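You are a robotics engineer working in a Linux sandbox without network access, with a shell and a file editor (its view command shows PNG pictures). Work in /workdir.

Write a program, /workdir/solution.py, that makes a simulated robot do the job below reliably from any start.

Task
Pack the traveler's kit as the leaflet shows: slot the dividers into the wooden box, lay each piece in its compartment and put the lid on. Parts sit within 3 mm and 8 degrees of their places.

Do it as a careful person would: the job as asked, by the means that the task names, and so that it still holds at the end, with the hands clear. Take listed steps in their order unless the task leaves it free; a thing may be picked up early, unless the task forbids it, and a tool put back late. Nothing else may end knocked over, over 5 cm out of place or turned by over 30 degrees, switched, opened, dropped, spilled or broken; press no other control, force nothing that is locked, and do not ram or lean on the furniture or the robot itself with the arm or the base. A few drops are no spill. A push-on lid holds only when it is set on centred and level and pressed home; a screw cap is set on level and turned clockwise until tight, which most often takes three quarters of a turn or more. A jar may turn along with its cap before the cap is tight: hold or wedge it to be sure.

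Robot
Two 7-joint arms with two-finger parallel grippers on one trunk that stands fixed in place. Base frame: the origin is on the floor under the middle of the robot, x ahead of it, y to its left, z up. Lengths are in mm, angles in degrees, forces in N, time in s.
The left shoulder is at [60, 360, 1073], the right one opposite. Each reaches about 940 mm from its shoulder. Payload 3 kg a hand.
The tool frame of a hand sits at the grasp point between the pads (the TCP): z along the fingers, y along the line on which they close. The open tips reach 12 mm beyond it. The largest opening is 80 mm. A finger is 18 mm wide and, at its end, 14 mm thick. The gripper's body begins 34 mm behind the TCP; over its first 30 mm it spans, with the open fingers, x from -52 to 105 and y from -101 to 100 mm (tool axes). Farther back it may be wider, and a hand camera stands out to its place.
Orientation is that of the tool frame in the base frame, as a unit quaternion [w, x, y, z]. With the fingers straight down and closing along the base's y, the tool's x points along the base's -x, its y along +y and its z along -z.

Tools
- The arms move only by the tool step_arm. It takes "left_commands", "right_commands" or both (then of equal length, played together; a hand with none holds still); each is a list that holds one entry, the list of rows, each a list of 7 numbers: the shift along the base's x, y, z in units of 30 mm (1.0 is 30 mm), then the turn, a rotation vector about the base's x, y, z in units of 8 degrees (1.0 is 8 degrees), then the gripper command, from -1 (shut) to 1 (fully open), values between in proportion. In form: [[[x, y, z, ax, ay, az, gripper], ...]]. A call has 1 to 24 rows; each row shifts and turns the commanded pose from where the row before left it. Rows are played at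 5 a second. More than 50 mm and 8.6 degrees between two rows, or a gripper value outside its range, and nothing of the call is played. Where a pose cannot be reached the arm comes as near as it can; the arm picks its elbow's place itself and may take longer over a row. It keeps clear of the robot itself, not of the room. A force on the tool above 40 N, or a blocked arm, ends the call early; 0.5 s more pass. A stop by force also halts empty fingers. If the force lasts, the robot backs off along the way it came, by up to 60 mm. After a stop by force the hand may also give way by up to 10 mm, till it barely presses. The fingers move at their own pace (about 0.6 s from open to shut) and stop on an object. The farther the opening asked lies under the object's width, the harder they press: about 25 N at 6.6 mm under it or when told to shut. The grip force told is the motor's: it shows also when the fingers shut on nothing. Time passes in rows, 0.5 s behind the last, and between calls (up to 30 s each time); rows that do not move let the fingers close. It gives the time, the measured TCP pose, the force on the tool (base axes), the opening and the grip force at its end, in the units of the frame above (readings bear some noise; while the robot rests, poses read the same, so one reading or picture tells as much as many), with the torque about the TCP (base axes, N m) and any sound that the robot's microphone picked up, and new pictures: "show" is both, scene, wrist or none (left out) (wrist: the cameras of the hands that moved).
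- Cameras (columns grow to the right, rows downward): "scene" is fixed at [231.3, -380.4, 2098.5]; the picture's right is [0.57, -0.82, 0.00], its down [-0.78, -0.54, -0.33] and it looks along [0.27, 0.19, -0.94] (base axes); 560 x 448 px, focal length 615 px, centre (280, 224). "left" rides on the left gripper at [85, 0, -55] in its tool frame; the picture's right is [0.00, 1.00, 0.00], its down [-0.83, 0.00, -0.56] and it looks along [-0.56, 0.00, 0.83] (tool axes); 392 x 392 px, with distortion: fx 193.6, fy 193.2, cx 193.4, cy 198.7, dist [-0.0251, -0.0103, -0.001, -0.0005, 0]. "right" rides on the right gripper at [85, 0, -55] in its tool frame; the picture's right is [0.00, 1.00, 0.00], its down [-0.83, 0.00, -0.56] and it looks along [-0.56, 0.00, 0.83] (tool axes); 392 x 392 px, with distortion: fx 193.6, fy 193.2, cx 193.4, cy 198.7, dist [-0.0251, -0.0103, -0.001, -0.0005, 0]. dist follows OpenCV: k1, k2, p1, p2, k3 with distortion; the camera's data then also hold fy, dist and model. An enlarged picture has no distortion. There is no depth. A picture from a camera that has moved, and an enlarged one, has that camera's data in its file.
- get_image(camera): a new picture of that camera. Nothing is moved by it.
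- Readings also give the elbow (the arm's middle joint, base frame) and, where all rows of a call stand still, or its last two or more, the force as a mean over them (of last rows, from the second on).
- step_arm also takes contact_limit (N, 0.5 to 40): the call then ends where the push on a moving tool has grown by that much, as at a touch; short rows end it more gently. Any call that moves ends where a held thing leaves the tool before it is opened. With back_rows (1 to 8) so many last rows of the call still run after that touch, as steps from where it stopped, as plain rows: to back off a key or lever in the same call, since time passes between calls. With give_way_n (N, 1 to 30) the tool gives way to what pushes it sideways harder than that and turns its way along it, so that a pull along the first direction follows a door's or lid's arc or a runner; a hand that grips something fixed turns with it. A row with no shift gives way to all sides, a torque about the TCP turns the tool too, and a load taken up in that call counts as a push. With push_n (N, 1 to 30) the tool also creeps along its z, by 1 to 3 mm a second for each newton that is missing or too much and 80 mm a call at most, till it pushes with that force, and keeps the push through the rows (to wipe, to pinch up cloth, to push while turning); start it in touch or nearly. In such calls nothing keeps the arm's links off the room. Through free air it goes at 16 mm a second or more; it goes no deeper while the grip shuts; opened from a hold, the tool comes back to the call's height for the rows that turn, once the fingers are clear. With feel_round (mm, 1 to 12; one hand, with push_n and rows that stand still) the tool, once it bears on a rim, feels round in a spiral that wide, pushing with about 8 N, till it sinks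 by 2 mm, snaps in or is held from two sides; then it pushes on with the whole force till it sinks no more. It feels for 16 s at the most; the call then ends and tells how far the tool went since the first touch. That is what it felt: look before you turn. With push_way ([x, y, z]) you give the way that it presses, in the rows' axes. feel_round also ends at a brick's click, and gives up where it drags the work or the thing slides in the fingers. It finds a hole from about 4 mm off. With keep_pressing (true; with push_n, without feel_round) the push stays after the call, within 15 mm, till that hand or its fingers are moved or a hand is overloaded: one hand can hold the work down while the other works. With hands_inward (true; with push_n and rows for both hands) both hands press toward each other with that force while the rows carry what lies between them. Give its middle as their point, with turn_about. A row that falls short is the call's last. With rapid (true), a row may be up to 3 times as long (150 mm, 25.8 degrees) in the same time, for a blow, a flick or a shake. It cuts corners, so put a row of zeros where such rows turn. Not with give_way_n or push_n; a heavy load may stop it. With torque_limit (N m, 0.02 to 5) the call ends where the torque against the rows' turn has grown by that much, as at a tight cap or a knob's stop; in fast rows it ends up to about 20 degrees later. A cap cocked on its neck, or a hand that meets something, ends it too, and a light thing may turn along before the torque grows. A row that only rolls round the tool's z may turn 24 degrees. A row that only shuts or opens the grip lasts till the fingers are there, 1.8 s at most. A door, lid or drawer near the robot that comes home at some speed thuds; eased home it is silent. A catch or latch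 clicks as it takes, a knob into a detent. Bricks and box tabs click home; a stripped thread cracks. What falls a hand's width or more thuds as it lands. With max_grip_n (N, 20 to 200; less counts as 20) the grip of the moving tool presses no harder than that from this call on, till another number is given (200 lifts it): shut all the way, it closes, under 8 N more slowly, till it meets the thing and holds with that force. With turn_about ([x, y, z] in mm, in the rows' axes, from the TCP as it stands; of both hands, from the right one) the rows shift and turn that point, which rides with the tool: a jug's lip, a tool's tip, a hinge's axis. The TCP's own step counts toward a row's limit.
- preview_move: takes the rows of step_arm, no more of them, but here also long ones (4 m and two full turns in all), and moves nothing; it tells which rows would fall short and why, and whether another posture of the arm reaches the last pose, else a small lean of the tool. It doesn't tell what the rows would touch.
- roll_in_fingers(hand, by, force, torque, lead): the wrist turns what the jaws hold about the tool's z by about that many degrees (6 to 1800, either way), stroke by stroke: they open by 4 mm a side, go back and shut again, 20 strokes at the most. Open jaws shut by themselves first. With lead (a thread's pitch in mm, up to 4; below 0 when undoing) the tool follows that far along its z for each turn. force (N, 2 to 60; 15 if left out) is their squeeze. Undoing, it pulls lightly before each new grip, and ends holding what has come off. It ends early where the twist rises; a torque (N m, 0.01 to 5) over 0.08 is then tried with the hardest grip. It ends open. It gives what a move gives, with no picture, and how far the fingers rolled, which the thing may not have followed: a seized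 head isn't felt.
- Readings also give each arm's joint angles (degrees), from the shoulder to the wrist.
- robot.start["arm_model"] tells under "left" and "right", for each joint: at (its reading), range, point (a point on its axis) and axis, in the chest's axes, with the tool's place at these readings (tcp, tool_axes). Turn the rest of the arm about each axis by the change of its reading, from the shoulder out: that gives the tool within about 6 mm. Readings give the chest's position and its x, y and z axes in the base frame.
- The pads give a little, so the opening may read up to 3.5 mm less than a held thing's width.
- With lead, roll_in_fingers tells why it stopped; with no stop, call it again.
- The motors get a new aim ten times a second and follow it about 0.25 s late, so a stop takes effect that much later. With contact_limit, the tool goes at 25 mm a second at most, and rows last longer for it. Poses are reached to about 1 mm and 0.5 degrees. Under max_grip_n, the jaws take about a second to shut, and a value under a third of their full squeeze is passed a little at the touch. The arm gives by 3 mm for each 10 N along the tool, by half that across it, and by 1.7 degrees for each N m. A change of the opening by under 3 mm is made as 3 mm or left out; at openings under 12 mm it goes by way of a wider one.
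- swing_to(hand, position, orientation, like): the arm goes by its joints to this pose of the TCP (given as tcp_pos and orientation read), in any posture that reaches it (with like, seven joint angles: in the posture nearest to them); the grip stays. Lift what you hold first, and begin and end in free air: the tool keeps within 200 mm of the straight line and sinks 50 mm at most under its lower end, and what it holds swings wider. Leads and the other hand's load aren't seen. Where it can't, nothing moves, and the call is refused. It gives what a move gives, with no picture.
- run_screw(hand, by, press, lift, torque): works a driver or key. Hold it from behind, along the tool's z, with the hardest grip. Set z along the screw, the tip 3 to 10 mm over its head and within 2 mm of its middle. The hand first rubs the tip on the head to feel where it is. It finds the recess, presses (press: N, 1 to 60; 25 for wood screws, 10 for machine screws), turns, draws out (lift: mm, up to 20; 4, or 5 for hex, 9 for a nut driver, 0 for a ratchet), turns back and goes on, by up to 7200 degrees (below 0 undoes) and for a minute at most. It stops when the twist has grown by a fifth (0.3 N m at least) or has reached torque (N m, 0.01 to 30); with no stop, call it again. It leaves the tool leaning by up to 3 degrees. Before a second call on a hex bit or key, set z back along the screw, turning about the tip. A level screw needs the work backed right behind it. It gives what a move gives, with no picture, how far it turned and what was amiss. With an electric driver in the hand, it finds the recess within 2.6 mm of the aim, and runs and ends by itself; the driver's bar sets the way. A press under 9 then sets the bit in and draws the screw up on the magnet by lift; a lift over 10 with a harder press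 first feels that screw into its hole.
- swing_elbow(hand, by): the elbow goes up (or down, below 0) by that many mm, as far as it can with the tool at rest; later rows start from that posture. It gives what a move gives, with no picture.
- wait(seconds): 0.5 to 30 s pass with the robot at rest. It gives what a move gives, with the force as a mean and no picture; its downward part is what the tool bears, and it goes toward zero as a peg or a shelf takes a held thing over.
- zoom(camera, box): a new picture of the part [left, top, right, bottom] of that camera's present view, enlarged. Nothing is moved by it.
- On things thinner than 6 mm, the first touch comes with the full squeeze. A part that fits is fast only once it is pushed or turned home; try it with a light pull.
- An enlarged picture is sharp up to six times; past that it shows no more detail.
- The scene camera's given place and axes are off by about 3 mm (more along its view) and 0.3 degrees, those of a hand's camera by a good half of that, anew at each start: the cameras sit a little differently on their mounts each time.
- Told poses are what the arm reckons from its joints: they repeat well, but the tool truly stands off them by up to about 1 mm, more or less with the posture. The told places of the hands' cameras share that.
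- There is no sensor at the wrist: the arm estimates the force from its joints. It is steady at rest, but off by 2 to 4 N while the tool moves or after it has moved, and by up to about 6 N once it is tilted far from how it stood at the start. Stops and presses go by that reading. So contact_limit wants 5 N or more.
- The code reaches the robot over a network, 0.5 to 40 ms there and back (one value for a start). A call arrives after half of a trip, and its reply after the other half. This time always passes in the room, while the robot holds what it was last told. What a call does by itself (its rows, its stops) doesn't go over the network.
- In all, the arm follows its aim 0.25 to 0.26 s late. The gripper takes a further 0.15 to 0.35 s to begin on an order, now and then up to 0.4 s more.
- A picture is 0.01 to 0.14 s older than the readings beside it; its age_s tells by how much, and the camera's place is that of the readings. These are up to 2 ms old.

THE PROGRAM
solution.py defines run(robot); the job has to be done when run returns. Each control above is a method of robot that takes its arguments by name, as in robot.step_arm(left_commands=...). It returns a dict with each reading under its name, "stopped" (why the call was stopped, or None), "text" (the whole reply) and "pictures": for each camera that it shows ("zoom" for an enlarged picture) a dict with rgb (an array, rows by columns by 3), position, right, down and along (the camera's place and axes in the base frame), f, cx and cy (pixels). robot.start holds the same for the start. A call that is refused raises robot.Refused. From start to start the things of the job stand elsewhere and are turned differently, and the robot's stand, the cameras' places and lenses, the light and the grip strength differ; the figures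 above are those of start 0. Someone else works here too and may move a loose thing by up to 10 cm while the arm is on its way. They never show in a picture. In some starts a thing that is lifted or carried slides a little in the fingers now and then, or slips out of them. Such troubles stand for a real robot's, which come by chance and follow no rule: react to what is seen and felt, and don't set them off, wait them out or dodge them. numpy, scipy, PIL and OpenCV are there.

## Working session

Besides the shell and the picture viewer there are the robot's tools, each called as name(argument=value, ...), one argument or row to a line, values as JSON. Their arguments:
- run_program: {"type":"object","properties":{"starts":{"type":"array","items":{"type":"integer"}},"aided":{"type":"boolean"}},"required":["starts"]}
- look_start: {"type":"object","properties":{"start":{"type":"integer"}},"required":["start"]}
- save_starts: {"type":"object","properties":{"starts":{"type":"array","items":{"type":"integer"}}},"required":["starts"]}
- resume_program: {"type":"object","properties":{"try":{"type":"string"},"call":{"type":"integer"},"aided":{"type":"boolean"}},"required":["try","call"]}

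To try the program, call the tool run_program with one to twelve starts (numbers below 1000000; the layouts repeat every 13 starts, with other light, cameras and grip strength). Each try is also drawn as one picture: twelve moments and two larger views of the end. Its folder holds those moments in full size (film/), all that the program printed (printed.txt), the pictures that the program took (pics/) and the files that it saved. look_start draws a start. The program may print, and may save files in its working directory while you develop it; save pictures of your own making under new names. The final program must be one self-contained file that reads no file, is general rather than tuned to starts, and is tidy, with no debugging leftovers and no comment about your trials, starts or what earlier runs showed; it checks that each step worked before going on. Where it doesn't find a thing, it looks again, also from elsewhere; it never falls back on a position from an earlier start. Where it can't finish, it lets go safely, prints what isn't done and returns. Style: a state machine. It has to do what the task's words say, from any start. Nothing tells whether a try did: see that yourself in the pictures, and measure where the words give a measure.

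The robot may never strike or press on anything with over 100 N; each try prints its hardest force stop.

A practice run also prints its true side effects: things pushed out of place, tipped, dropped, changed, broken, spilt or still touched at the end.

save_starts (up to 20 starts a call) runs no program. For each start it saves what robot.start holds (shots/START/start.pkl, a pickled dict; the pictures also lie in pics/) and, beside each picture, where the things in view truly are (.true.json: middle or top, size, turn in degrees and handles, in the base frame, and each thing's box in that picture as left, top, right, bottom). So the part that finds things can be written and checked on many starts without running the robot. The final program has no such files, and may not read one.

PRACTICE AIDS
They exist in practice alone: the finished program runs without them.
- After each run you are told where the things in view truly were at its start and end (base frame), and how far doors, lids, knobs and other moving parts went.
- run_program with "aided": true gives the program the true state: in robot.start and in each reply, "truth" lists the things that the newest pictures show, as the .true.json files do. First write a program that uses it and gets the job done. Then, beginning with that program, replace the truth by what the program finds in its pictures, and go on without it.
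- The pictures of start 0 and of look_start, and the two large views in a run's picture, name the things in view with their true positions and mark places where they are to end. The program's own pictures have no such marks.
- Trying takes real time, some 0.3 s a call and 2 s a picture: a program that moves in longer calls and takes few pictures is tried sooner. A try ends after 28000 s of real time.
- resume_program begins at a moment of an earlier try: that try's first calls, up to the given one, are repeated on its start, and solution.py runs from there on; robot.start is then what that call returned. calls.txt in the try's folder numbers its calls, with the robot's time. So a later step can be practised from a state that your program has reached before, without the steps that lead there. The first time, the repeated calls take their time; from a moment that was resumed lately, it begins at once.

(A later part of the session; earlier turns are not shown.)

```bash
cd /workdir && cat dev/p0.py dev/p1.py
```

```text
"""Packs the traveler's kit: dividers into the box, each piece into its compartment, lid on.

Lengths are in mm and angles in degrees. A pose is a 4 x 4 matrix in the base frame; a thing's
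own frame lies in the middle of its underside, with x along its length.
"""
import copy
import itertools
from collections import Counter
from dataclasses import dataclass

import cv2
import numpy as np
from scipy.spatial.transform import Rotation

TABLE = 740.0
UP = np.array([0.0, 0.0, 1.0])


# --------------------------------------------------------------------------------- geometry

def frame(position=(0, 0, 0), yaw=0.0, pitch=0.0, roll=0.0):
    pose = np.eye(4)
    pose[:3, :3] = Rotation.from_euler("ZYX", [yaw, pitch, roll], degrees=True).as_matrix()
    pose[:3, 3] = position
    return pose


def shifted(pose, by):
    """The pose moved along the base's axes."""
    pose = pose.copy()
    pose[:3, 3] += by
    return pose


def apply(pose, points):
    return np.asarray(points, float) @ pose[:3, :3].T + pose[:3, 3]


def inverse(pose):
    return np.linalg.inv(pose)


def yaw_of(pose):
    return float(np.degrees(np.arctan2(pose[1, 0], pose[0, 0])))


def laid_on(z, pose):
    """The pose made level, at that height."""
    return frame((*pose[:2, 3], z), yaw_of(pose))


def same_way(pose, other):
    """The pose, turned end for end if it then points more like the other."""
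    return pose @ frame(yaw=180 * (pose[:3, 0] @ other[:3, 0] < 0))


def lean_of(pose):
    return float(np.degrees(np.arccos(np.clip(abs(pose[2, 2]), 0, 1))))


def wrap(angle, period=360.0):
    return (angle + period / 2) % period - period / 2


def heading(angle):
    angle = np.radians(angle)
    return np.stack([np.cos(angle), np.sin(angle), 0 * angle], -1)


def rotation_vector(matrix):
    return Rotation.from_matrix(matrix).as_rotvec(degrees=True)


def turn_from(start, end):
    """The rotation vector, in the base's axes, that leads from one pose to the other."""
    return rotation_vector(end[:3, :3] @ start[:3, :3].T)


def rotation_matrix(vector):
    return Rotation.from_rotvec(vector, degrees=True).as_matrix()


def unit(vectors):
    return vectors / np.maximum(np.linalg.norm(vectors, axis=-1, keepdims=True), 1e-9)


def grid(*axes):
    return np.stack(np.meshgrid(*axes, indexing="ij"), -1).reshape(-1, len(axes)).astype(float)


def span(low, high, step):
    return np.linspace(low, high, int(np.ceil(abs(high - low) / step)) + 1)


def oblong(length, width, x=0.0, y=0.0):
    return np.array([[-1, -1], [1, -1], [1, 1], [-1, 1]]) * [length / 2, width / 2] + [x, y]


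def disc(diameter, x=0.0, y=0.0):
    return heading(np.arange(0, 360, 7.5))[:, :2] * diameter / 2 + [x, y]


def at_height(outline, z):
    return np.column_stack([outline, np.full(len(outline), float(z))])


# ------------------------------------------------------------------------------- the things

def rim(outline, z, step, side=1, face=1):
    """Edge points round an outline, as rows of point, tangent and the normals of the two faces there.

    side is 1 for an outer wall and -1 for an inner one; face is 1 for a top edge and -1 for a foot.
    """
    legs = np.roll(outline, -1, axis=0) - outline
    ends = np.concatenate([[0], np.cumsum(np.linalg.norm(legs, axis=1))])
    if len(outline) == 4:
        way = np.concatenate([np.linspace(a, b, 2 * max(int((b - a) / step), 4) + 1)[1::2]
                              for a, b in zip(ends, ends[1:])])
    else:
        way = np.arange(step / 2, ends[-1], step)
    leg = np.searchsorted(ends, way) - 1
    tangents = unit(legs[leg])
    points = outline[leg] + tangents * (way - ends[leg])[:, None]
    return np.hstack([at_height(points, z), at_height(tangents, 0),
                      at_height(side * tangents[:, ::-1] * [1, -1], 0), at_height(0 * points, face)])


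def prism(outline, height, step):
    """The edges of a body that stands on this outline."""
    edges = [rim(outline, height, step), rim(outline, 0, 2 * step, face=-1)]
    if len(outline) == 4:
        edges += [[[x, y, z, *UP, np.sign(x), 0, 0, 0, np.sign(y), 0]]
                  for x, y in outline for z in np.linspace(2, height - 2, 6)]
    return np.vstack(edges)


def block(length, width, top, x=0.0, y=0.0, bottom=0.0):
    return x, y, length, width, bottom, top


@dataclass
class Kind:
    """What a thing looks like.

    patches: (outline, colour, weight) in the plane at the height face; each is painted over those before.
    turn: the turn after which the patches repeat, 0 for a round thing.
    marks: lines of points across a detail that tells one end from the other.
    golden: whether it glints, so that its edges are told by their yellow alone.
    """
    size: tuple
    edges: np.ndarray
    face: float
    patches: list
    turn: float = 180.0
    round: bool = False
    blocks: list = None
    marks: list = ()
    golden: bool = False

    def __post_init__(self):
        self.blocks = self.blocks or [block(*self.size)]

    def outline(self, margin=0.0):
        length, width = self.size[0] + 2 * margin, self.size[1] + 2 * margin
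        return disc(length) if self.round else oblong(length, width)


def flat_piece(size, colour, edges=(), patches=(), marks=()):
    outline = oblong(*size[:2])
    return Kind(size, np.vstack([prism(outline, size[2], 1.5), *edges]), size[2],
                [(oblong(size[0] + 18, size[1] + 18), colour, -1), (outline, colour, 1), *patches], marks=marks)


def tape(colour):
    edges = np.vstack([prism(disc(35.2), 15, 1.2), rim(disc(25), 15, 1.2, side=-1)])
    patches = [(disc(52), colour, -1), (disc(35), colour, 1.2), (disc(22), colour, -0.4)]
    return Kind((35, 35, 15), edges, 15, patches, turn=0, round=True)


SEAL = np.interp(np.arange(360), np.arange(0, 360, 6), [  # a wax seal's radius, degree by degree
    174, 174, 173, 170, 168, 166, 165, 164, 164, 164, 164, 164, 163, 162, 161, 161, 161, 162, 163, 166,
    168, 170, 171, 171, 169, 167, 163, 160, 157, 155, 156, 162, 170, 177, 179, 174, 169, 166, 164, 164,
    164, 164, 165, 166, 167, 168, 167, 167, 165, 163, 160, 158, 157, 157, 158, 161, 164, 168, 171, 173,
], period=360) / 10


def tin(colour):
    seal = heading(np.arange(0, 360, 6))[:, :2] * SEAL[::6, None]
    edges = np.vstack([prism(disc(39.7), 12.5, 1.5), rim(seal, 14, 0.8)])
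    return Kind((40, 40, 16), edges, 14, [(disc(50), colour, -1.3), (disc(32), colour, 1)], turn=0, round=True)


def divider(length, notches=()):
    patches = [(oblong(length + 14, 20), "wood", -1), (oblong(length, 5), "wood", 1)]
    return Kind((length, 3, 22), prism(oblong(length, 3), 22, 1.5), 22, patches,
                marks=[grid(span(x - 5, x + 5, 0.4), [0], [22]) for x in notches])


def key():
    bow = disc(1) * [15.4, 18] + [30.1, 0]
    hole = disc(1)[::-1] * [9.2, 12.2] + [30.1, 0]
    shaft, bit = rim(oblong(49, 3.9, -13.4), 2.2, 1.2), rim(oblong(6.8, 5.8, -31.1, -4.9), 4, 1)
    edges = np.vstack([shaft[shaft[:, 6] < 0.5], bit[bit[:, 7] < 0.5], rim(bow, 2.2, 1), rim(hole, 2.2, 1)])
    patches = [(oblong(92, 30), "wood", -1), (oblong(76, 5), "wood", 1), (bow, "wood", 1), (hole, "wood", -1)]
    return Kind((76, 18, 4.5), edges, 2.2, patches, turn=360, golden=True,
                blocks=[block(76, 5, 4.5), block(16, 19, 4, 30.1), block(8, 7, 4.5, -31, -5)])


FLOOR, RIB_TOP, RIM, LIP = 5.0, 26.0, 40.0, 6.0
CROSS_SLOTS = (-45.0, 24.0)
WALLS = [block(237, 6, RIM, 0, 70.5), block(237, 6, RIM, 0, -70.5),
         block(6, 147, RIM, 115.5), block(6, 147, RIM, -115.5)]
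RIBS = [block(12, 5, RIB_TOP, x, y) for x in CROSS_SLOTS for y in (-65, 65)]
RIBS += [block(5, 12, RIB_TOP, x) for x in (-110, 110)]
KNOB, KNOB_TOP = 22.0, 32.0

KINDS = {
    "box": Kind((237, 147, RIM),
                np.vstack([rim(oblong(237, 147), RIM, 4), rim(oblong(225, 135), RIM, 4, side=-1),
                           rim(oblong(225, 135), FLOOR, 7, side=-1, face=-1), rim(oblong(237, 147), 0, 7, face=-1)]),
                20, [(oblong(275, 185), "red", -1), (oblong(222, 132), "red", 1.4)],
                blocks=[*WALLS, *RIBS, block(237, 147, FLOOR)],
                marks=[grid(span(x - 8, x + 8, 0.5), [y], [RIB_TOP]) for x in CROSS_SLOTS for y in (-64.5, 64.5)]),
    "lid": Kind((237, 147, 11), np.vstack([rim(oblong(237, 147), 11, 4), rim(oblong(214, 124), 11, 4)]),
                11, [(oblong(262, 172), "wood", -0.5), (oblong(237, 147), "wood", 1), (oblong(214, 124), "wood", -0.5),
                     (oblong(214, 124), "white", 0.5)],
                blocks=[block(237, 147, 11), block(KNOB, KNOB, KNOB_TOP)]),
    "divider rest": Kind((110, 100, 12),
                         np.vstack([rim(oblong(110, 100), 4, 3), rim(oblong(12, 100, -40), 12, 3),
                                    rim(oblong(12, 100, 40), 12, 3)]),
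                         8, [(oblong(140, 130), "wood", -1), (oblong(110, 100), "wood", 1.2)],
                         blocks=[block(110, 100, 4), block(12, 100, 12, -40), block(12, 100, 12, 40)]),
    "key rest": Kind((70, 32, 11),
                     np.vstack([rim(oblong(70, 32), 3, 2), rim(oblong(8, 31, -27), 11, 2),
                                rim(oblong(8, 31, 27), 11, 2)]),
                     7, [(oblong(92, 52), "wood", -1), (oblong(70, 32), "wood", 1)],
                     blocks=[block(70, 32, 3), block(8, 32, 11, -27), block(8, 32, 11, 27)]),
    "long divider": divider(224, CROSS_SLOTS),
    "first short divider": divider(134),
    "second short divider": divider(134),
    "bee tin": tin("wood"),
    "tree tin": tin("green"),
    "teal tape": tape("teal"),
    "stamp box": flat_piece((46, 33, 15.7), "blue", [rim(oblong(19.1, 25.1, x), 16, 2) for x in (-10.6, 10.6)],
                            [(oblong(39, 24), "blue", -0.3)]),
    "pink tickets": flat_piece((63.6, 31.6, 16), "pink", marks=[grid([x], span(-8, 8, 0.4), [16]) for x in (-24, -23)]),
    "manila tags": flat_piece((70, 35, 14.7), "yellow", marks=[grid([-27], span(-7, 7, 0.4), [15])]),
    "red tape": tape("red"),
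    "key": key(),
}

PLACES = {  # in the box's frame, in the leaflet's order
    "long divider": frame((0, 0, FLOOR)),
    "first short divider": frame((CROSS_SLOTS[0], 0, FLOOR), 90),
    "second short divider": frame((CROSS_SLOTS[1], 0, FLOOR), 90),
    "bee tin": frame((-79.5, 34.5, FLOOR)),
    "tree tin": frame((-79.5, -34.5, FLOOR)),
    "teal tape": frame((-10.5, 34.5, FLOOR)),
    "stamp box": frame((-10.5, -34.5, FLOOR)),
    "pink tickets": frame((69, 34.5, FLOOR)),
    "manila tags": frame((69, -34.5, FLOOR)),
    "red tape": frame((-10.5, 34.5, FLOOR + 15)),
    "key": frame((69, -34.5, FLOOR + 14.7)),
    "lid": frame((0, 0, RIM - LIP)),
}
DIVIDERS = list(PLACES)[:3]
PIECES = list(PLACES)[3:-1]
LIES_ON = {"red tape": "teal tape", "key": "manila tags"}
```

```bash
cd /workdir && cat dev/p2.py
```

```text
# ----------------------------------------------------------------------------------- seeing

CAMERA_PLACE = np.array([85.0, 0.0, -55.0])
CAMERA_AXES = np.array([[0, 1, 0], [-0.8264, 0, -0.5632], [-0.5632, 0, 0.8264]])
GREY = np.array([-0.02, -0.11])
GAMMA = 1.5
HUES = {  # hue, its tolerance, least and greatest saturation, in log colour ratios
    "red": (-5, 13, 0.7, 9), "pink": (15, 17, 0.27, 0.72), "wood": (-50, 26, 0.17, 9),
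    "yellow": (-67, 11, 0.3, 9), "green": (-145, 18, 0.22, 9), "teal": (180, 17, 0.3, 9),
    "blue": (130, 24, 0.2, 9),
}


def soft_step(value, width):
    return np.clip(0.5 + value / (2 * width), 0, 1)


def hand_blocks(opening):
    """The gripper's body and fingers as blocks (x, y, length, width, bottom, top) in the tool frame."""
    layers = ((-0.3, 15.5, -5, 13), (1, 25, -18, -5), (7, 35, -36, -18))
    fingers = [block(21, outer - inner, high, 0, side * (opening + inner + outer) / 2, low)
               for side in (-1, 1) for inner, outer, low, high in layers]
    return [block(68, 220, -34, bottom=-76), *fingers]


def blocked(eye, points, pose, blocks):
    """Which of the points the blocks at this pose hide from the eye."""
    back = inverse(pose)
    eye, rays = apply(back, eye), apply(back, points) - apply(back, eye)
    rays = np.where(np.abs(rays) < 1e-6, 1e-6, rays)
    hidden = np.zeros(len(points), bool)
    for x, y, length, width, bottom, top in blocks:
        first = (np.array([x - length / 2, y - width / 2, bottom]) - eye) / rays
        second = (np.array([x + length / 2, y + width / 2, top]) - eye) / rays
        enter, leave = np.minimum(first, second).max(1), np.maximum(first, second).min(1)
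        hidden |= (enter + 0.003 < leave) & (enter < 0.993) & (leave > 0)
    return hidden


def in_sight(tool, points, screens):
    """Which points the camera would see, past the (pose, blocks) screens, with the hand at this pose."""
    local = (apply(inverse(tool), points) - CAMERA_PLACE) @ CAMERA_AXES.T
    seen = (np.abs(local[:, :2]) < 0.9 * local[:, 2:]).all(1)
    for pose, blocks in [(tool, hand_blocks(20)), *screens]:
        seen &= ~blocked(apply(tool, CAMERA_PLACE), points, pose, blocks)
    return seen


class View:
    """An enlarged picture of a hand camera, with the state of that hand."""

    def __init__(self, picture, tool, opening, mount):
        self.tool, self.opening, self.mount = tool, opening, mount
        self.screens = [(tool, hand_blocks(opening))]
        self.told = frame(apply(tool, CAMERA_PLACE))  # from the tool's reading, so that camera and fingers agree
        self.told[:3, :3] = np.transpose([picture[axis] for axis in ("right", "down", "along")])
        self.focal, self.centre = picture["f"], np.array([picture["cx"], picture["cy"]]) - 0.5
        light = np.log(cv2.GaussianBlur(picture["rgb"].astype(np.float32), (0, 0), 0.7) + 12)
        self.tones = np.dstack([light.mean(2), light[..., 0] - light[..., 1], light[..., 2] - light[..., 1]])
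        self.size = np.array(self.tones.shape[1::-1])
        plain = self.tones[np.linalg.norm(self.tones[..., 1:] - GREY, axis=-1) < 0.16]
        self.grey = np.median(plain, axis=0) if len(plain) > 5000 else np.float32([4.8, *GREY])

    def camera(self, mount=None):
        """The camera's pose, corrected by how it truly sits on its mount."""
        seat = self.tool @ frame(CAMERA_PLACE)
        return seat @ (self.mount if mount is None else mount) @ inverse(seat) @ self.told

    def project(self, points, mount=None):
        local = apply(inverse(self.camera(mount)), points)
        return self.focal * local[:, :2] / np.maximum(local[:, 2:], 1e-3) + self.centre

    def shows(self, points, screens=()):
        """Which points lie in the picture, clear of the hand and of the (pose, blocks) screens."""
        pixels = self.project(points)
        seen = ((pixels > 3) & (pixels < self.size - 4)).all(1)
        for pose, blocks in [*self.screens, *screens]:
            seen[seen] = ~blocked(self.camera()[:3, 3], points[seen], pose, blocks)
        return seen

    def sample(self, pixels, image=None):
        image = self.tones if image is None else image
        count = pixels.size // 2
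        rows = np.resize(np.clip(pixels, -9, 9999).astype(np.float32), (count // 1000 + 1, 1000, 2))
        values = cv2.remap(image, rows, None, cv2.INTER_LINEAR, borderMode=cv2.BORDER_REPLICATE)
        return values.reshape(-1, *image.shape[2:])[:count].reshape(pixels.shape[:-1] + image.shape[2:])

    def colour(self, name):
        """For each pixel, how much it is of that colour, from 0 to 1."""
        chroma = self.tones[..., 1:] - self.grey[1:]
        saturation = np.linalg.norm(chroma, axis=-1)
        if name in HUES:
            hue, tolerance, least, most = HUES[name]
            off = np.abs(wrap(np.degrees(np.arctan2(chroma[..., 1], chroma[..., 0])) - hue))
            return soft_step(tolerance - off, 5) * soft_step(np.minimum(saturation - least, most - saturation), 0.06)
        return soft_step(0.2 - saturation, 0.05) * soft_step(self.tones[..., 0] - self.grey[0] - 0.25, 0.1)


def edge_profiles(view, pixels, normals, reach, golden):
    """How sharply the picture changes along each normal, and its brightness, at every half pixel within reach."""
    steps = np.arange(-reach - 1, reach + 1.1, 0.5)
    across = pixels[:, None] + steps[:, None] * normals[:, None]
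    along = normals[:, None, ::-1] * [1, -1]
    tones = sum(view.sample(across + side * along) for side in (-1.5, 0, 1.5)) / 3
    change = (tones[:, 4:] - tones[:, :-4]) * np.float32([1.0, 1.3, 1.3])
    change = np.maximum(-1.5 * change[..., 2], 0) if golden else np.linalg.norm(change, axis=-1)
    return np.stack([np.maximum(change - 0.8 * cv2.blur(change, (21, 1)), 0), tones[:, 2:-2, 0], change], -1)


def facing(edges, eye):
    sight = unit(eye - edges[:, :3])
    return np.maximum((edges[:, 6:9] * sight).sum(1), (edges[:, 9:] * sight).sum(1)) > 0.06


def edge_evidence(views, edges, place, values, screens, radius, golden):
    """Edge profiles at the model's visible edge points, and how each value shifts these points."""
    profiles, slopes = [], []
    for view in views:
        pose, mount = place(view, values)
        points = apply(pose, edges[:, :3])
        keep = facing(edges, apply(inverse(pose), view.camera()[:3, 3])) & view.shows(points, screens(pose))
        if not keep.any():
            continue
        pixels = view.project(points[keep], mount)
        tangents = view.project(apply(pose, edges[keep, :3] + 0.1 * edges[keep, 3:6]), mount) - pixels
        normals = unit(tangents)[:, ::-1] * [1, -1]
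        columns = []
        for nudge in np.eye(len(values)) * 0.01:
            pose, mount = place(view, values + nudge)
            columns.append(((view.project(apply(pose, edges[keep, :3]), mount) - pixels) * normals).sum(1) / 0.01)
        slopes.append(np.column_stack(columns))
        profiles.append(edge_profiles(view, pixels, normals, radius, golden))
    if not slopes:
        return np.zeros(0), np.zeros(0)
    return np.vstack(profiles), np.vstack(slopes)


def best_shift(profiles, slopes, ranges):
    """The change of the values, within their ranges, that lays most model points on edges."""
    random = np.random.default_rng(0)
    strength = profiles / (profiles + 0.06)
    count, middle = len(profiles), profiles.shape[1] // 2
    scale = np.minimum(np.sqrt((slopes ** 2).mean(0)) * ranges, middle / 2)
    trials = random.uniform(-1, 1, (2500, len(ranges)))
    trials[0] = 0
    for blur in np.geomspace(max(scale.max() / 10, 1.0), 0.6, 5):
        smooth = cv2.GaussianBlur(strength, (0, 1), 2 * blur)
        index = np.rint(2 * (trials * ranges) @ slopes.T).astype(int) + middle
        scores = smooth[np.arange(count), np.clip(index, 0, 2 * middle)].mean(1)
        best = trials[np.argsort(-scores)[:60]]
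        spread = random.normal(size=(1200, len(ranges))) * np.minimum(blur / np.maximum(scale, 1e-6), 0.4)
        trials = np.clip(np.vstack([best, np.tile(best, (20, 1)) + spread]), -1, 1)
    return best[0] * ranges


def align(views, edges, place, ranges, screens=lambda pose: (), golden=False):
    """Finds the values for which place(view, values) -> (pose, mount) lays the edges on the pictures.

    Returns them with the share of the visible edge points that the pictures bear out.
    """
    ranges = np.asarray(ranges, float)
    values = np.zeros(len(ranges))
    for radius, share in ((60, 1.0), (24, 0.25)):
        profiles, slopes = edge_evidence(views, edges, place, values, screens, radius, golden)
        if len(slopes) < 10:
            return values, 0.0
        values += best_shift(profiles[..., 0], slopes, share * ranges)
    for radius in (3, 2, 2):
        profiles, slopes = edge_evidence(views, edges, place, values, screens, radius, golden)
        if len(slopes) < 10:
            return values, 0.0
        sharpness, light, change = profiles.transpose(2, 0, 1)
        strength = sharpness.max(1) / (sharpness.max(1) + 0.06)
        change = change * np.exp(GAMMA * (light - light[:, :1]))  # in log tones an edge shifts to its dark side
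        peaks = np.maximum(change - 0.7 * change.max(1, keepdims=True), 0) + 1e-9
        offsets = peaks @ np.linspace(-radius, radius, peaks.shape[1]) / peaks.sum(1)
        change = np.zeros(len(values))
        for _ in range(4):
            weights = strength ** 2 / (1 + ((offsets - slopes @ change) / 0.6) ** 2)
            stiffness = 4 / ranges ** 2
            change = np.linalg.solve(slopes.T @ (slopes * weights[:, None]) + np.diag(stiffness),
                                     slopes.T @ (weights * offsets) - stiffness * values)
        values += change
    scale = views[0].focal / np.linalg.norm((views[0].camera() - place(views[0], values)[0])[:3, 3])
    borne = (np.abs(offsets - slopes @ change) < np.clip(0.55 * scale, 1, 1.5)) & (strength > 0.33)
    stakes = slopes[:, :2] ** 2
    return values, float(min(borne.mean(), 2 * (borne @ stakes / stakes.sum(0)).min()))


CELL = 2.0
CORNER = np.array([480.0, -720.0])
SHAPE = (280, 560)


def cell_points(z):
    return at_height(grid(np.arange(SHAPE[0]), np.arange(SHAPE[1])) * CELL + CORNER, z)


def cells_of(points):
    """The index of the cells in which the points lie."""
    cells = np.rint((points[..., :2] - CORNER) / CELL).astype(int).clip(0, np.array(SHAPE) - 1)
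    return cells[..., 0], cells[..., 1]


def paint(raster, outline, value, corner=CORNER, cell=CELL):
    corners = np.rint((outline[:, :2] - corner)[:, ::-1] / cell * 16).astype(np.int32)
    return cv2.fillPoly(raster, [corners], float(value), shift=4)


def footprint(name, pose, margin=0.0):
    return apply(pose, at_height(KINDS[name].outline(margin), 0))[:, :2]


def corners_of(name, pose):
    outline = KINDS[name].outline()
    return apply(pose, np.vstack([at_height(outline, 0), at_height(outline, KINDS[name].size[2])]))


def colour_map(views, colour, z):
    """How much of that colour the pictures show in each cell of the level plane at z."""
    points = cell_points(z)
    total, count = np.zeros((2, len(points)), np.float32)
    for view in views:
        seen = view.shows(points)
        total[seen] += view.sample(view.project(points[seen]), view.colour(colour))
        count += seen
    return (total / np.maximum(count, 1)).reshape(SHAPE)


def search(views, kind, allowed, base=TABLE):
    """The level pose, with its middle in an allowed cell, at which the patches match best, and the match."""
    maps = {colour: colour_map(views, colour, base + kind.face) for colour in {p[1] for p in kind.patches}}
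    half = int(max(np.linalg.norm(p[0], axis=1).max() for p in kind.patches) / CELL) + 2
    best = (-np.inf, None)
    for yaw in np.arange(0, kind.turn, 3 if kind.size[0] > 100 else 7.5) if kind.turn else [0.0]:
        match = 0
        for colour, plane in maps.items():
            weights = np.zeros((2 * half + 1,) * 2, np.float32)
            for outline, _, weight in [p for p in kind.patches if p[1] == colour]:
                paint(weights, apply(frame(yaw=yaw), at_height(outline, 0)), weight, -half * CELL)
            for weight in set(np.unique(weights)) - {0}:
                weights[weights == weight] /= (weights == weight).sum()
            match = match + cv2.filter2D(plane, -1, weights, borderType=cv2.BORDER_CONSTANT)
        match = np.where(allowed, match, -9)
        cell = np.unravel_index(match.argmax(), SHAPE)
        if match[cell] > best[0]:
            best = float(match[cell]), frame((*(CORNER + CELL * np.array(cell)), base), yaw)
    return best[1], best[0]


def border(plane, starts, yaws, sideways):
    """The line through one of the starts past which the plane's value rises most.

    It is given as a pose whose x points across the line, at one of the yaws.
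    """
    best = (-np.inf, None)
    for yaw in yaws:
        offsets = apply(frame(yaw=yaw), grid([-10, -6, -2, 2, 6, 10], sideways, [0]))[:, :2]
        values = plane[cells_of(starts[:, None] + offsets)].reshape(len(starts), 2, -1).mean(2)
        rise = values[:, 1] - values[:, 0]
        if rise.max() > best[0]:
            best = float(rise.max()), frame((*starts[rise.argmax()], TABLE), yaw)
    return best[1]


def box_model(fittings):
    """The edges and blocks of the box with these dividers in it."""
    edges, blocks = [KINDS["box"].edges], list(WALLS)
    for name in fittings:
        place, length = PLACES[name], KINDS[name].size[0]
        top = rim(oblong(length, 3), 22, 4).reshape(-1, 4, 3) @ place[:3, :3].T
        edges.append(top.reshape(-1, 12) + np.pad(place[:3, 3], (0, 9)))
        blocks.append(block(*np.abs(place[:2, :2] @ (length, 3)), FLOOR + 22, *place[:2, 3]))
    return np.vstack(edges), blocks


def fit(views, name, pose, shift=4.0, turn=4.0, rise=0.0, lean=0.0, screens=(), fittings=()):
    """The pose near the given one that fits the pictures best, and how well it does.

    shift and lean may be pairs: along and across the thing, and lengthwise and sideways.
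    """
    edges, own = box_model(fittings) if name == "box" else (KINDS[name].edges, [])
    ranges = np.array([*np.broadcast_to(shift, 2), rise, turn, *np.broadcast_to(lean, 2)], float)
    middle = frame((0, 0, KINDS[name].face))

    def place(_, values):
        change = np.zeros(6)
        change[ranges > 0] = values
        return pose @ middle @ frame(change[:3], *change[3:]) @ inverse(middle), None

    values, quality = align(views, edges, place, ranges[ranges > 0], lambda at: [(at, own), *screens],
                            KINDS[name].golden)
    return place(None, values)[0], quality


def exposed(views, name, pose, screens):
    """How far a fit at that pose can be trusted: less and less as more of the thing would be out of sight."""
    edges = KINDS[name].edges
    top = apply(pose, edges[edges[:, 11] > 0, :3])
    return min(1.0, np.mean([view.shows(top, screens).mean() for view in views]) / 0.9) ** 2


def best_of(fits, views, name, screens):
    """The best of these (pose, quality) fits, with the quality that is left once hidden parts are allowed for."""
    fits = [(pose, quality * exposed(views, name, pose, screens)) for pose, quality in fits]
    return max(fits, key=lambda found: found[1])


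def fit_held(views, name, tool, held):
    """Like fit for a thing in the jaws, where it can only slide and pivot between the pads. Poses are the tool's."""
    ranges = [6, 6, 6, 1.2, 4 if name == "lid" else 0.5]

    def place(_, values):
        return tool @ frame((values[0], values[3], values[1]), 0, values[2]) @ held @ frame(yaw=values[4]), None

    values, quality = align(views, KINDS[name].edges, place, ranges, golden=KINDS[name].golden)
    return inverse(tool) @ place(None, values)[0], quality


def come_to_rest(length, pose, ground):
    """How a long thing lies if it is let down from this pose onto the ground, given as a height for each cell."""
    pose, along, slopes = laid_on(0, pose), span(-length / 2, length / 2, 2), span(-0.4, 0.4, 0.01)
    heights = ground[cells_of(apply(pose, grid(along, [0], [0])))]
    middles = (heights - slopes[:, None] * along).max(1)
    return shifted(pose, middles.min() * UP) @ frame(pitch=-np.degrees(np.arctan(slopes[middles.argmin()])))


def rummage(views, name, start, ground, screens):
    """The pose and fit of a thing that fell from the start pose onto the ground."""
    kind, tries = KINDS[name], []
    if name in DIVIDERS or name == "key":
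        for x, y in grid((-16, 0, 16), (-32, -16, 0, 16, 32)):
            for length in (kind.size[0], 20):  # its ends may have caught on something or not
                guess = come_to_rest(length, start @ frame((x, y, 0)), ground)
                tries += [fit(views, name, guess @ frame(yaw=yaw), 9, 10, 4, (4, 0), screens)
                          for yaw in np.arange(0, kind.turn, 180)]
    if name not in DIVIDERS:
        near = paint(np.zeros(SHAPE, np.uint8), disc(220, *start[:2, 3]), 1) > 0
        support = cv2.dilate(ground, np.ones((15, 15)))
        for base in TABLE + np.array([0, 10, 22, 38]):
            guess = search(views, kind, near & (ground < base + 7) & (support > base - 9), base)[0]
            lean = 12, 0 if name == "key" else 12
            tries.append(fit(views, name, guess, 7, 8 if kind.turn else 0, 7, lean, screens))
    return best_of(tries, views, name, screens)


def end_sign(views, name, pose, screens=()):
    """Above 0 if the pictures show the thing lying this way round, below 0 if the other way, else 0."""
    def evidence(at):
        if name == "stamp box":  # the stamp at +x is the bluer one
            lines = [grid(span(5, 16, 1), span(-9, 9, 1), [16])]
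            measure = lambda tones: tones[:, 2].mean() + 0.5 * tones[:, 1].mean()
        else:
            lines = KINDS[name].marks
            measure = lambda tones: np.abs(tones[4:] - 2 * tones[2:-2] + tones[:-4]).mean()
        values = [measure(view.sample(view.project(apply(at, line)))) for view in views for line in lines
                  if view.shows(apply(at, line), screens).all()]
        return np.mean(values) if values else np.nan
    return float(np.nan_to_num(evidence(pose) - evidence(pose @ frame(yaw=180))))


def seal_turn(view, pose):
    """By how much a tin's seal is turned from this pose, told by the lobes of its wax."""
    rays = heading(np.arange(360))[:, None] * np.arange(18.8, 14, -0.1)[:, None] + (0, 0, 13.7)
    tones = view.sample(view.project(apply(pose, rays.reshape(-1, 3)))).reshape(360, -1, 3)
    saturation = np.linalg.norm(tones[..., 1:] - view.grey[1:], axis=-1)
    wax = np.maximum.accumulate(saturation > np.percentile(saturation, [15, 85]).mean(), axis=1)
    likeness = np.fft.rfft(wax.sum(1)) * np.fft.rfft(SEAL).conj()
    likeness[:3] = 0  # size, centring and slant say nothing about the turn
    return float(np.fft.irfft(likeness).argmax())


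def seal_relief(view, pose, radius):
    """The lines pressed into a tin's seal, as seen from straight above and nearly free of the lighting."""
    steps = span(-radius, radius, 0.2)
    tones = view.sample(view.project(apply(pose, grid(steps, steps, [15])))).reshape(len(steps), -1, 3)
    slope = np.sqrt((cv2.Sobel(tones, -1, 1, 0) ** 2 + cv2.Sobel(tones, -1, 0, 1) ** 2).sum(-1))
    slope /= slope + cv2.GaussianBlur(slope, (0, 0), 4) + 1e-6
    return cv2.GaussianBlur(slope, (0, 0), 1) - cv2.GaussianBlur(slope, (0, 0), 3)


def seal_moved(first, second, held):
    """Whether a tin, held at that pose in the tool frame, has turned or slid between two views."""
    now, turns = seal_relief(second, second.tool @ held, 15), np.arange(-12, 13)
    before = [seal_relief(first, first.tool @ held @ frame(yaw=turn), 9) for turn in turns]
    matches = np.array([cv2.matchTemplate(now, relief, cv2.TM_CCOEFF_NORMED) for relief in before])
    turn, *cell = np.unravel_index(matches.argmax(), matches.shape)
    return abs(turns[turn]) > 3 or np.linalg.norm(np.subtract(cell, matches.shape[1] // 2)) * 0.2 > 2


def identify(views, name, pose, shift, screens=()):
    """Like fit, but also finds which way round the thing lies."""
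    if "tin" in name:
        for _ in range(2):
            pose, _ = fit(views, name, pose, shift, 0, screens=screens)
            pose = pose @ frame(yaw=seal_turn(views[0], pose))
        return fit(views, name, pose, 2, 0, screens=screens)
    if name == "key":
        tries = [fit(views, name, pose @ frame(yaw=yaw), shift, 8, screens=screens) for yaw in (0, 180)]
        return fit(views, name, best_of(tries, views, name, screens)[0], 3, 2, screens=screens)
    pose, quality = fit(views, name, pose, shift, 8 if KINDS[name].turn else 0, screens=screens)
    return pose @ frame(yaw=180 * (end_sign(views, name, pose, screens) < 0)), quality


def calibrate(views, name, pose):
    """From pictures of one thing with the hand turned differently: its pose and how the camera truly sits."""
    def place(_, values):
        return pose @ frame((*values[:2], 0), values[2]), frame(values[3:6], *values[6:])

    own = WALLS if name == "box" else []
    values, quality = align(views, KINDS[name].edges, place, [5, 5, 2, 7, 7, 7, 0.5, 0.5, 0.5], lambda at: [(at, own)])
    return *place(None, values), quality
```

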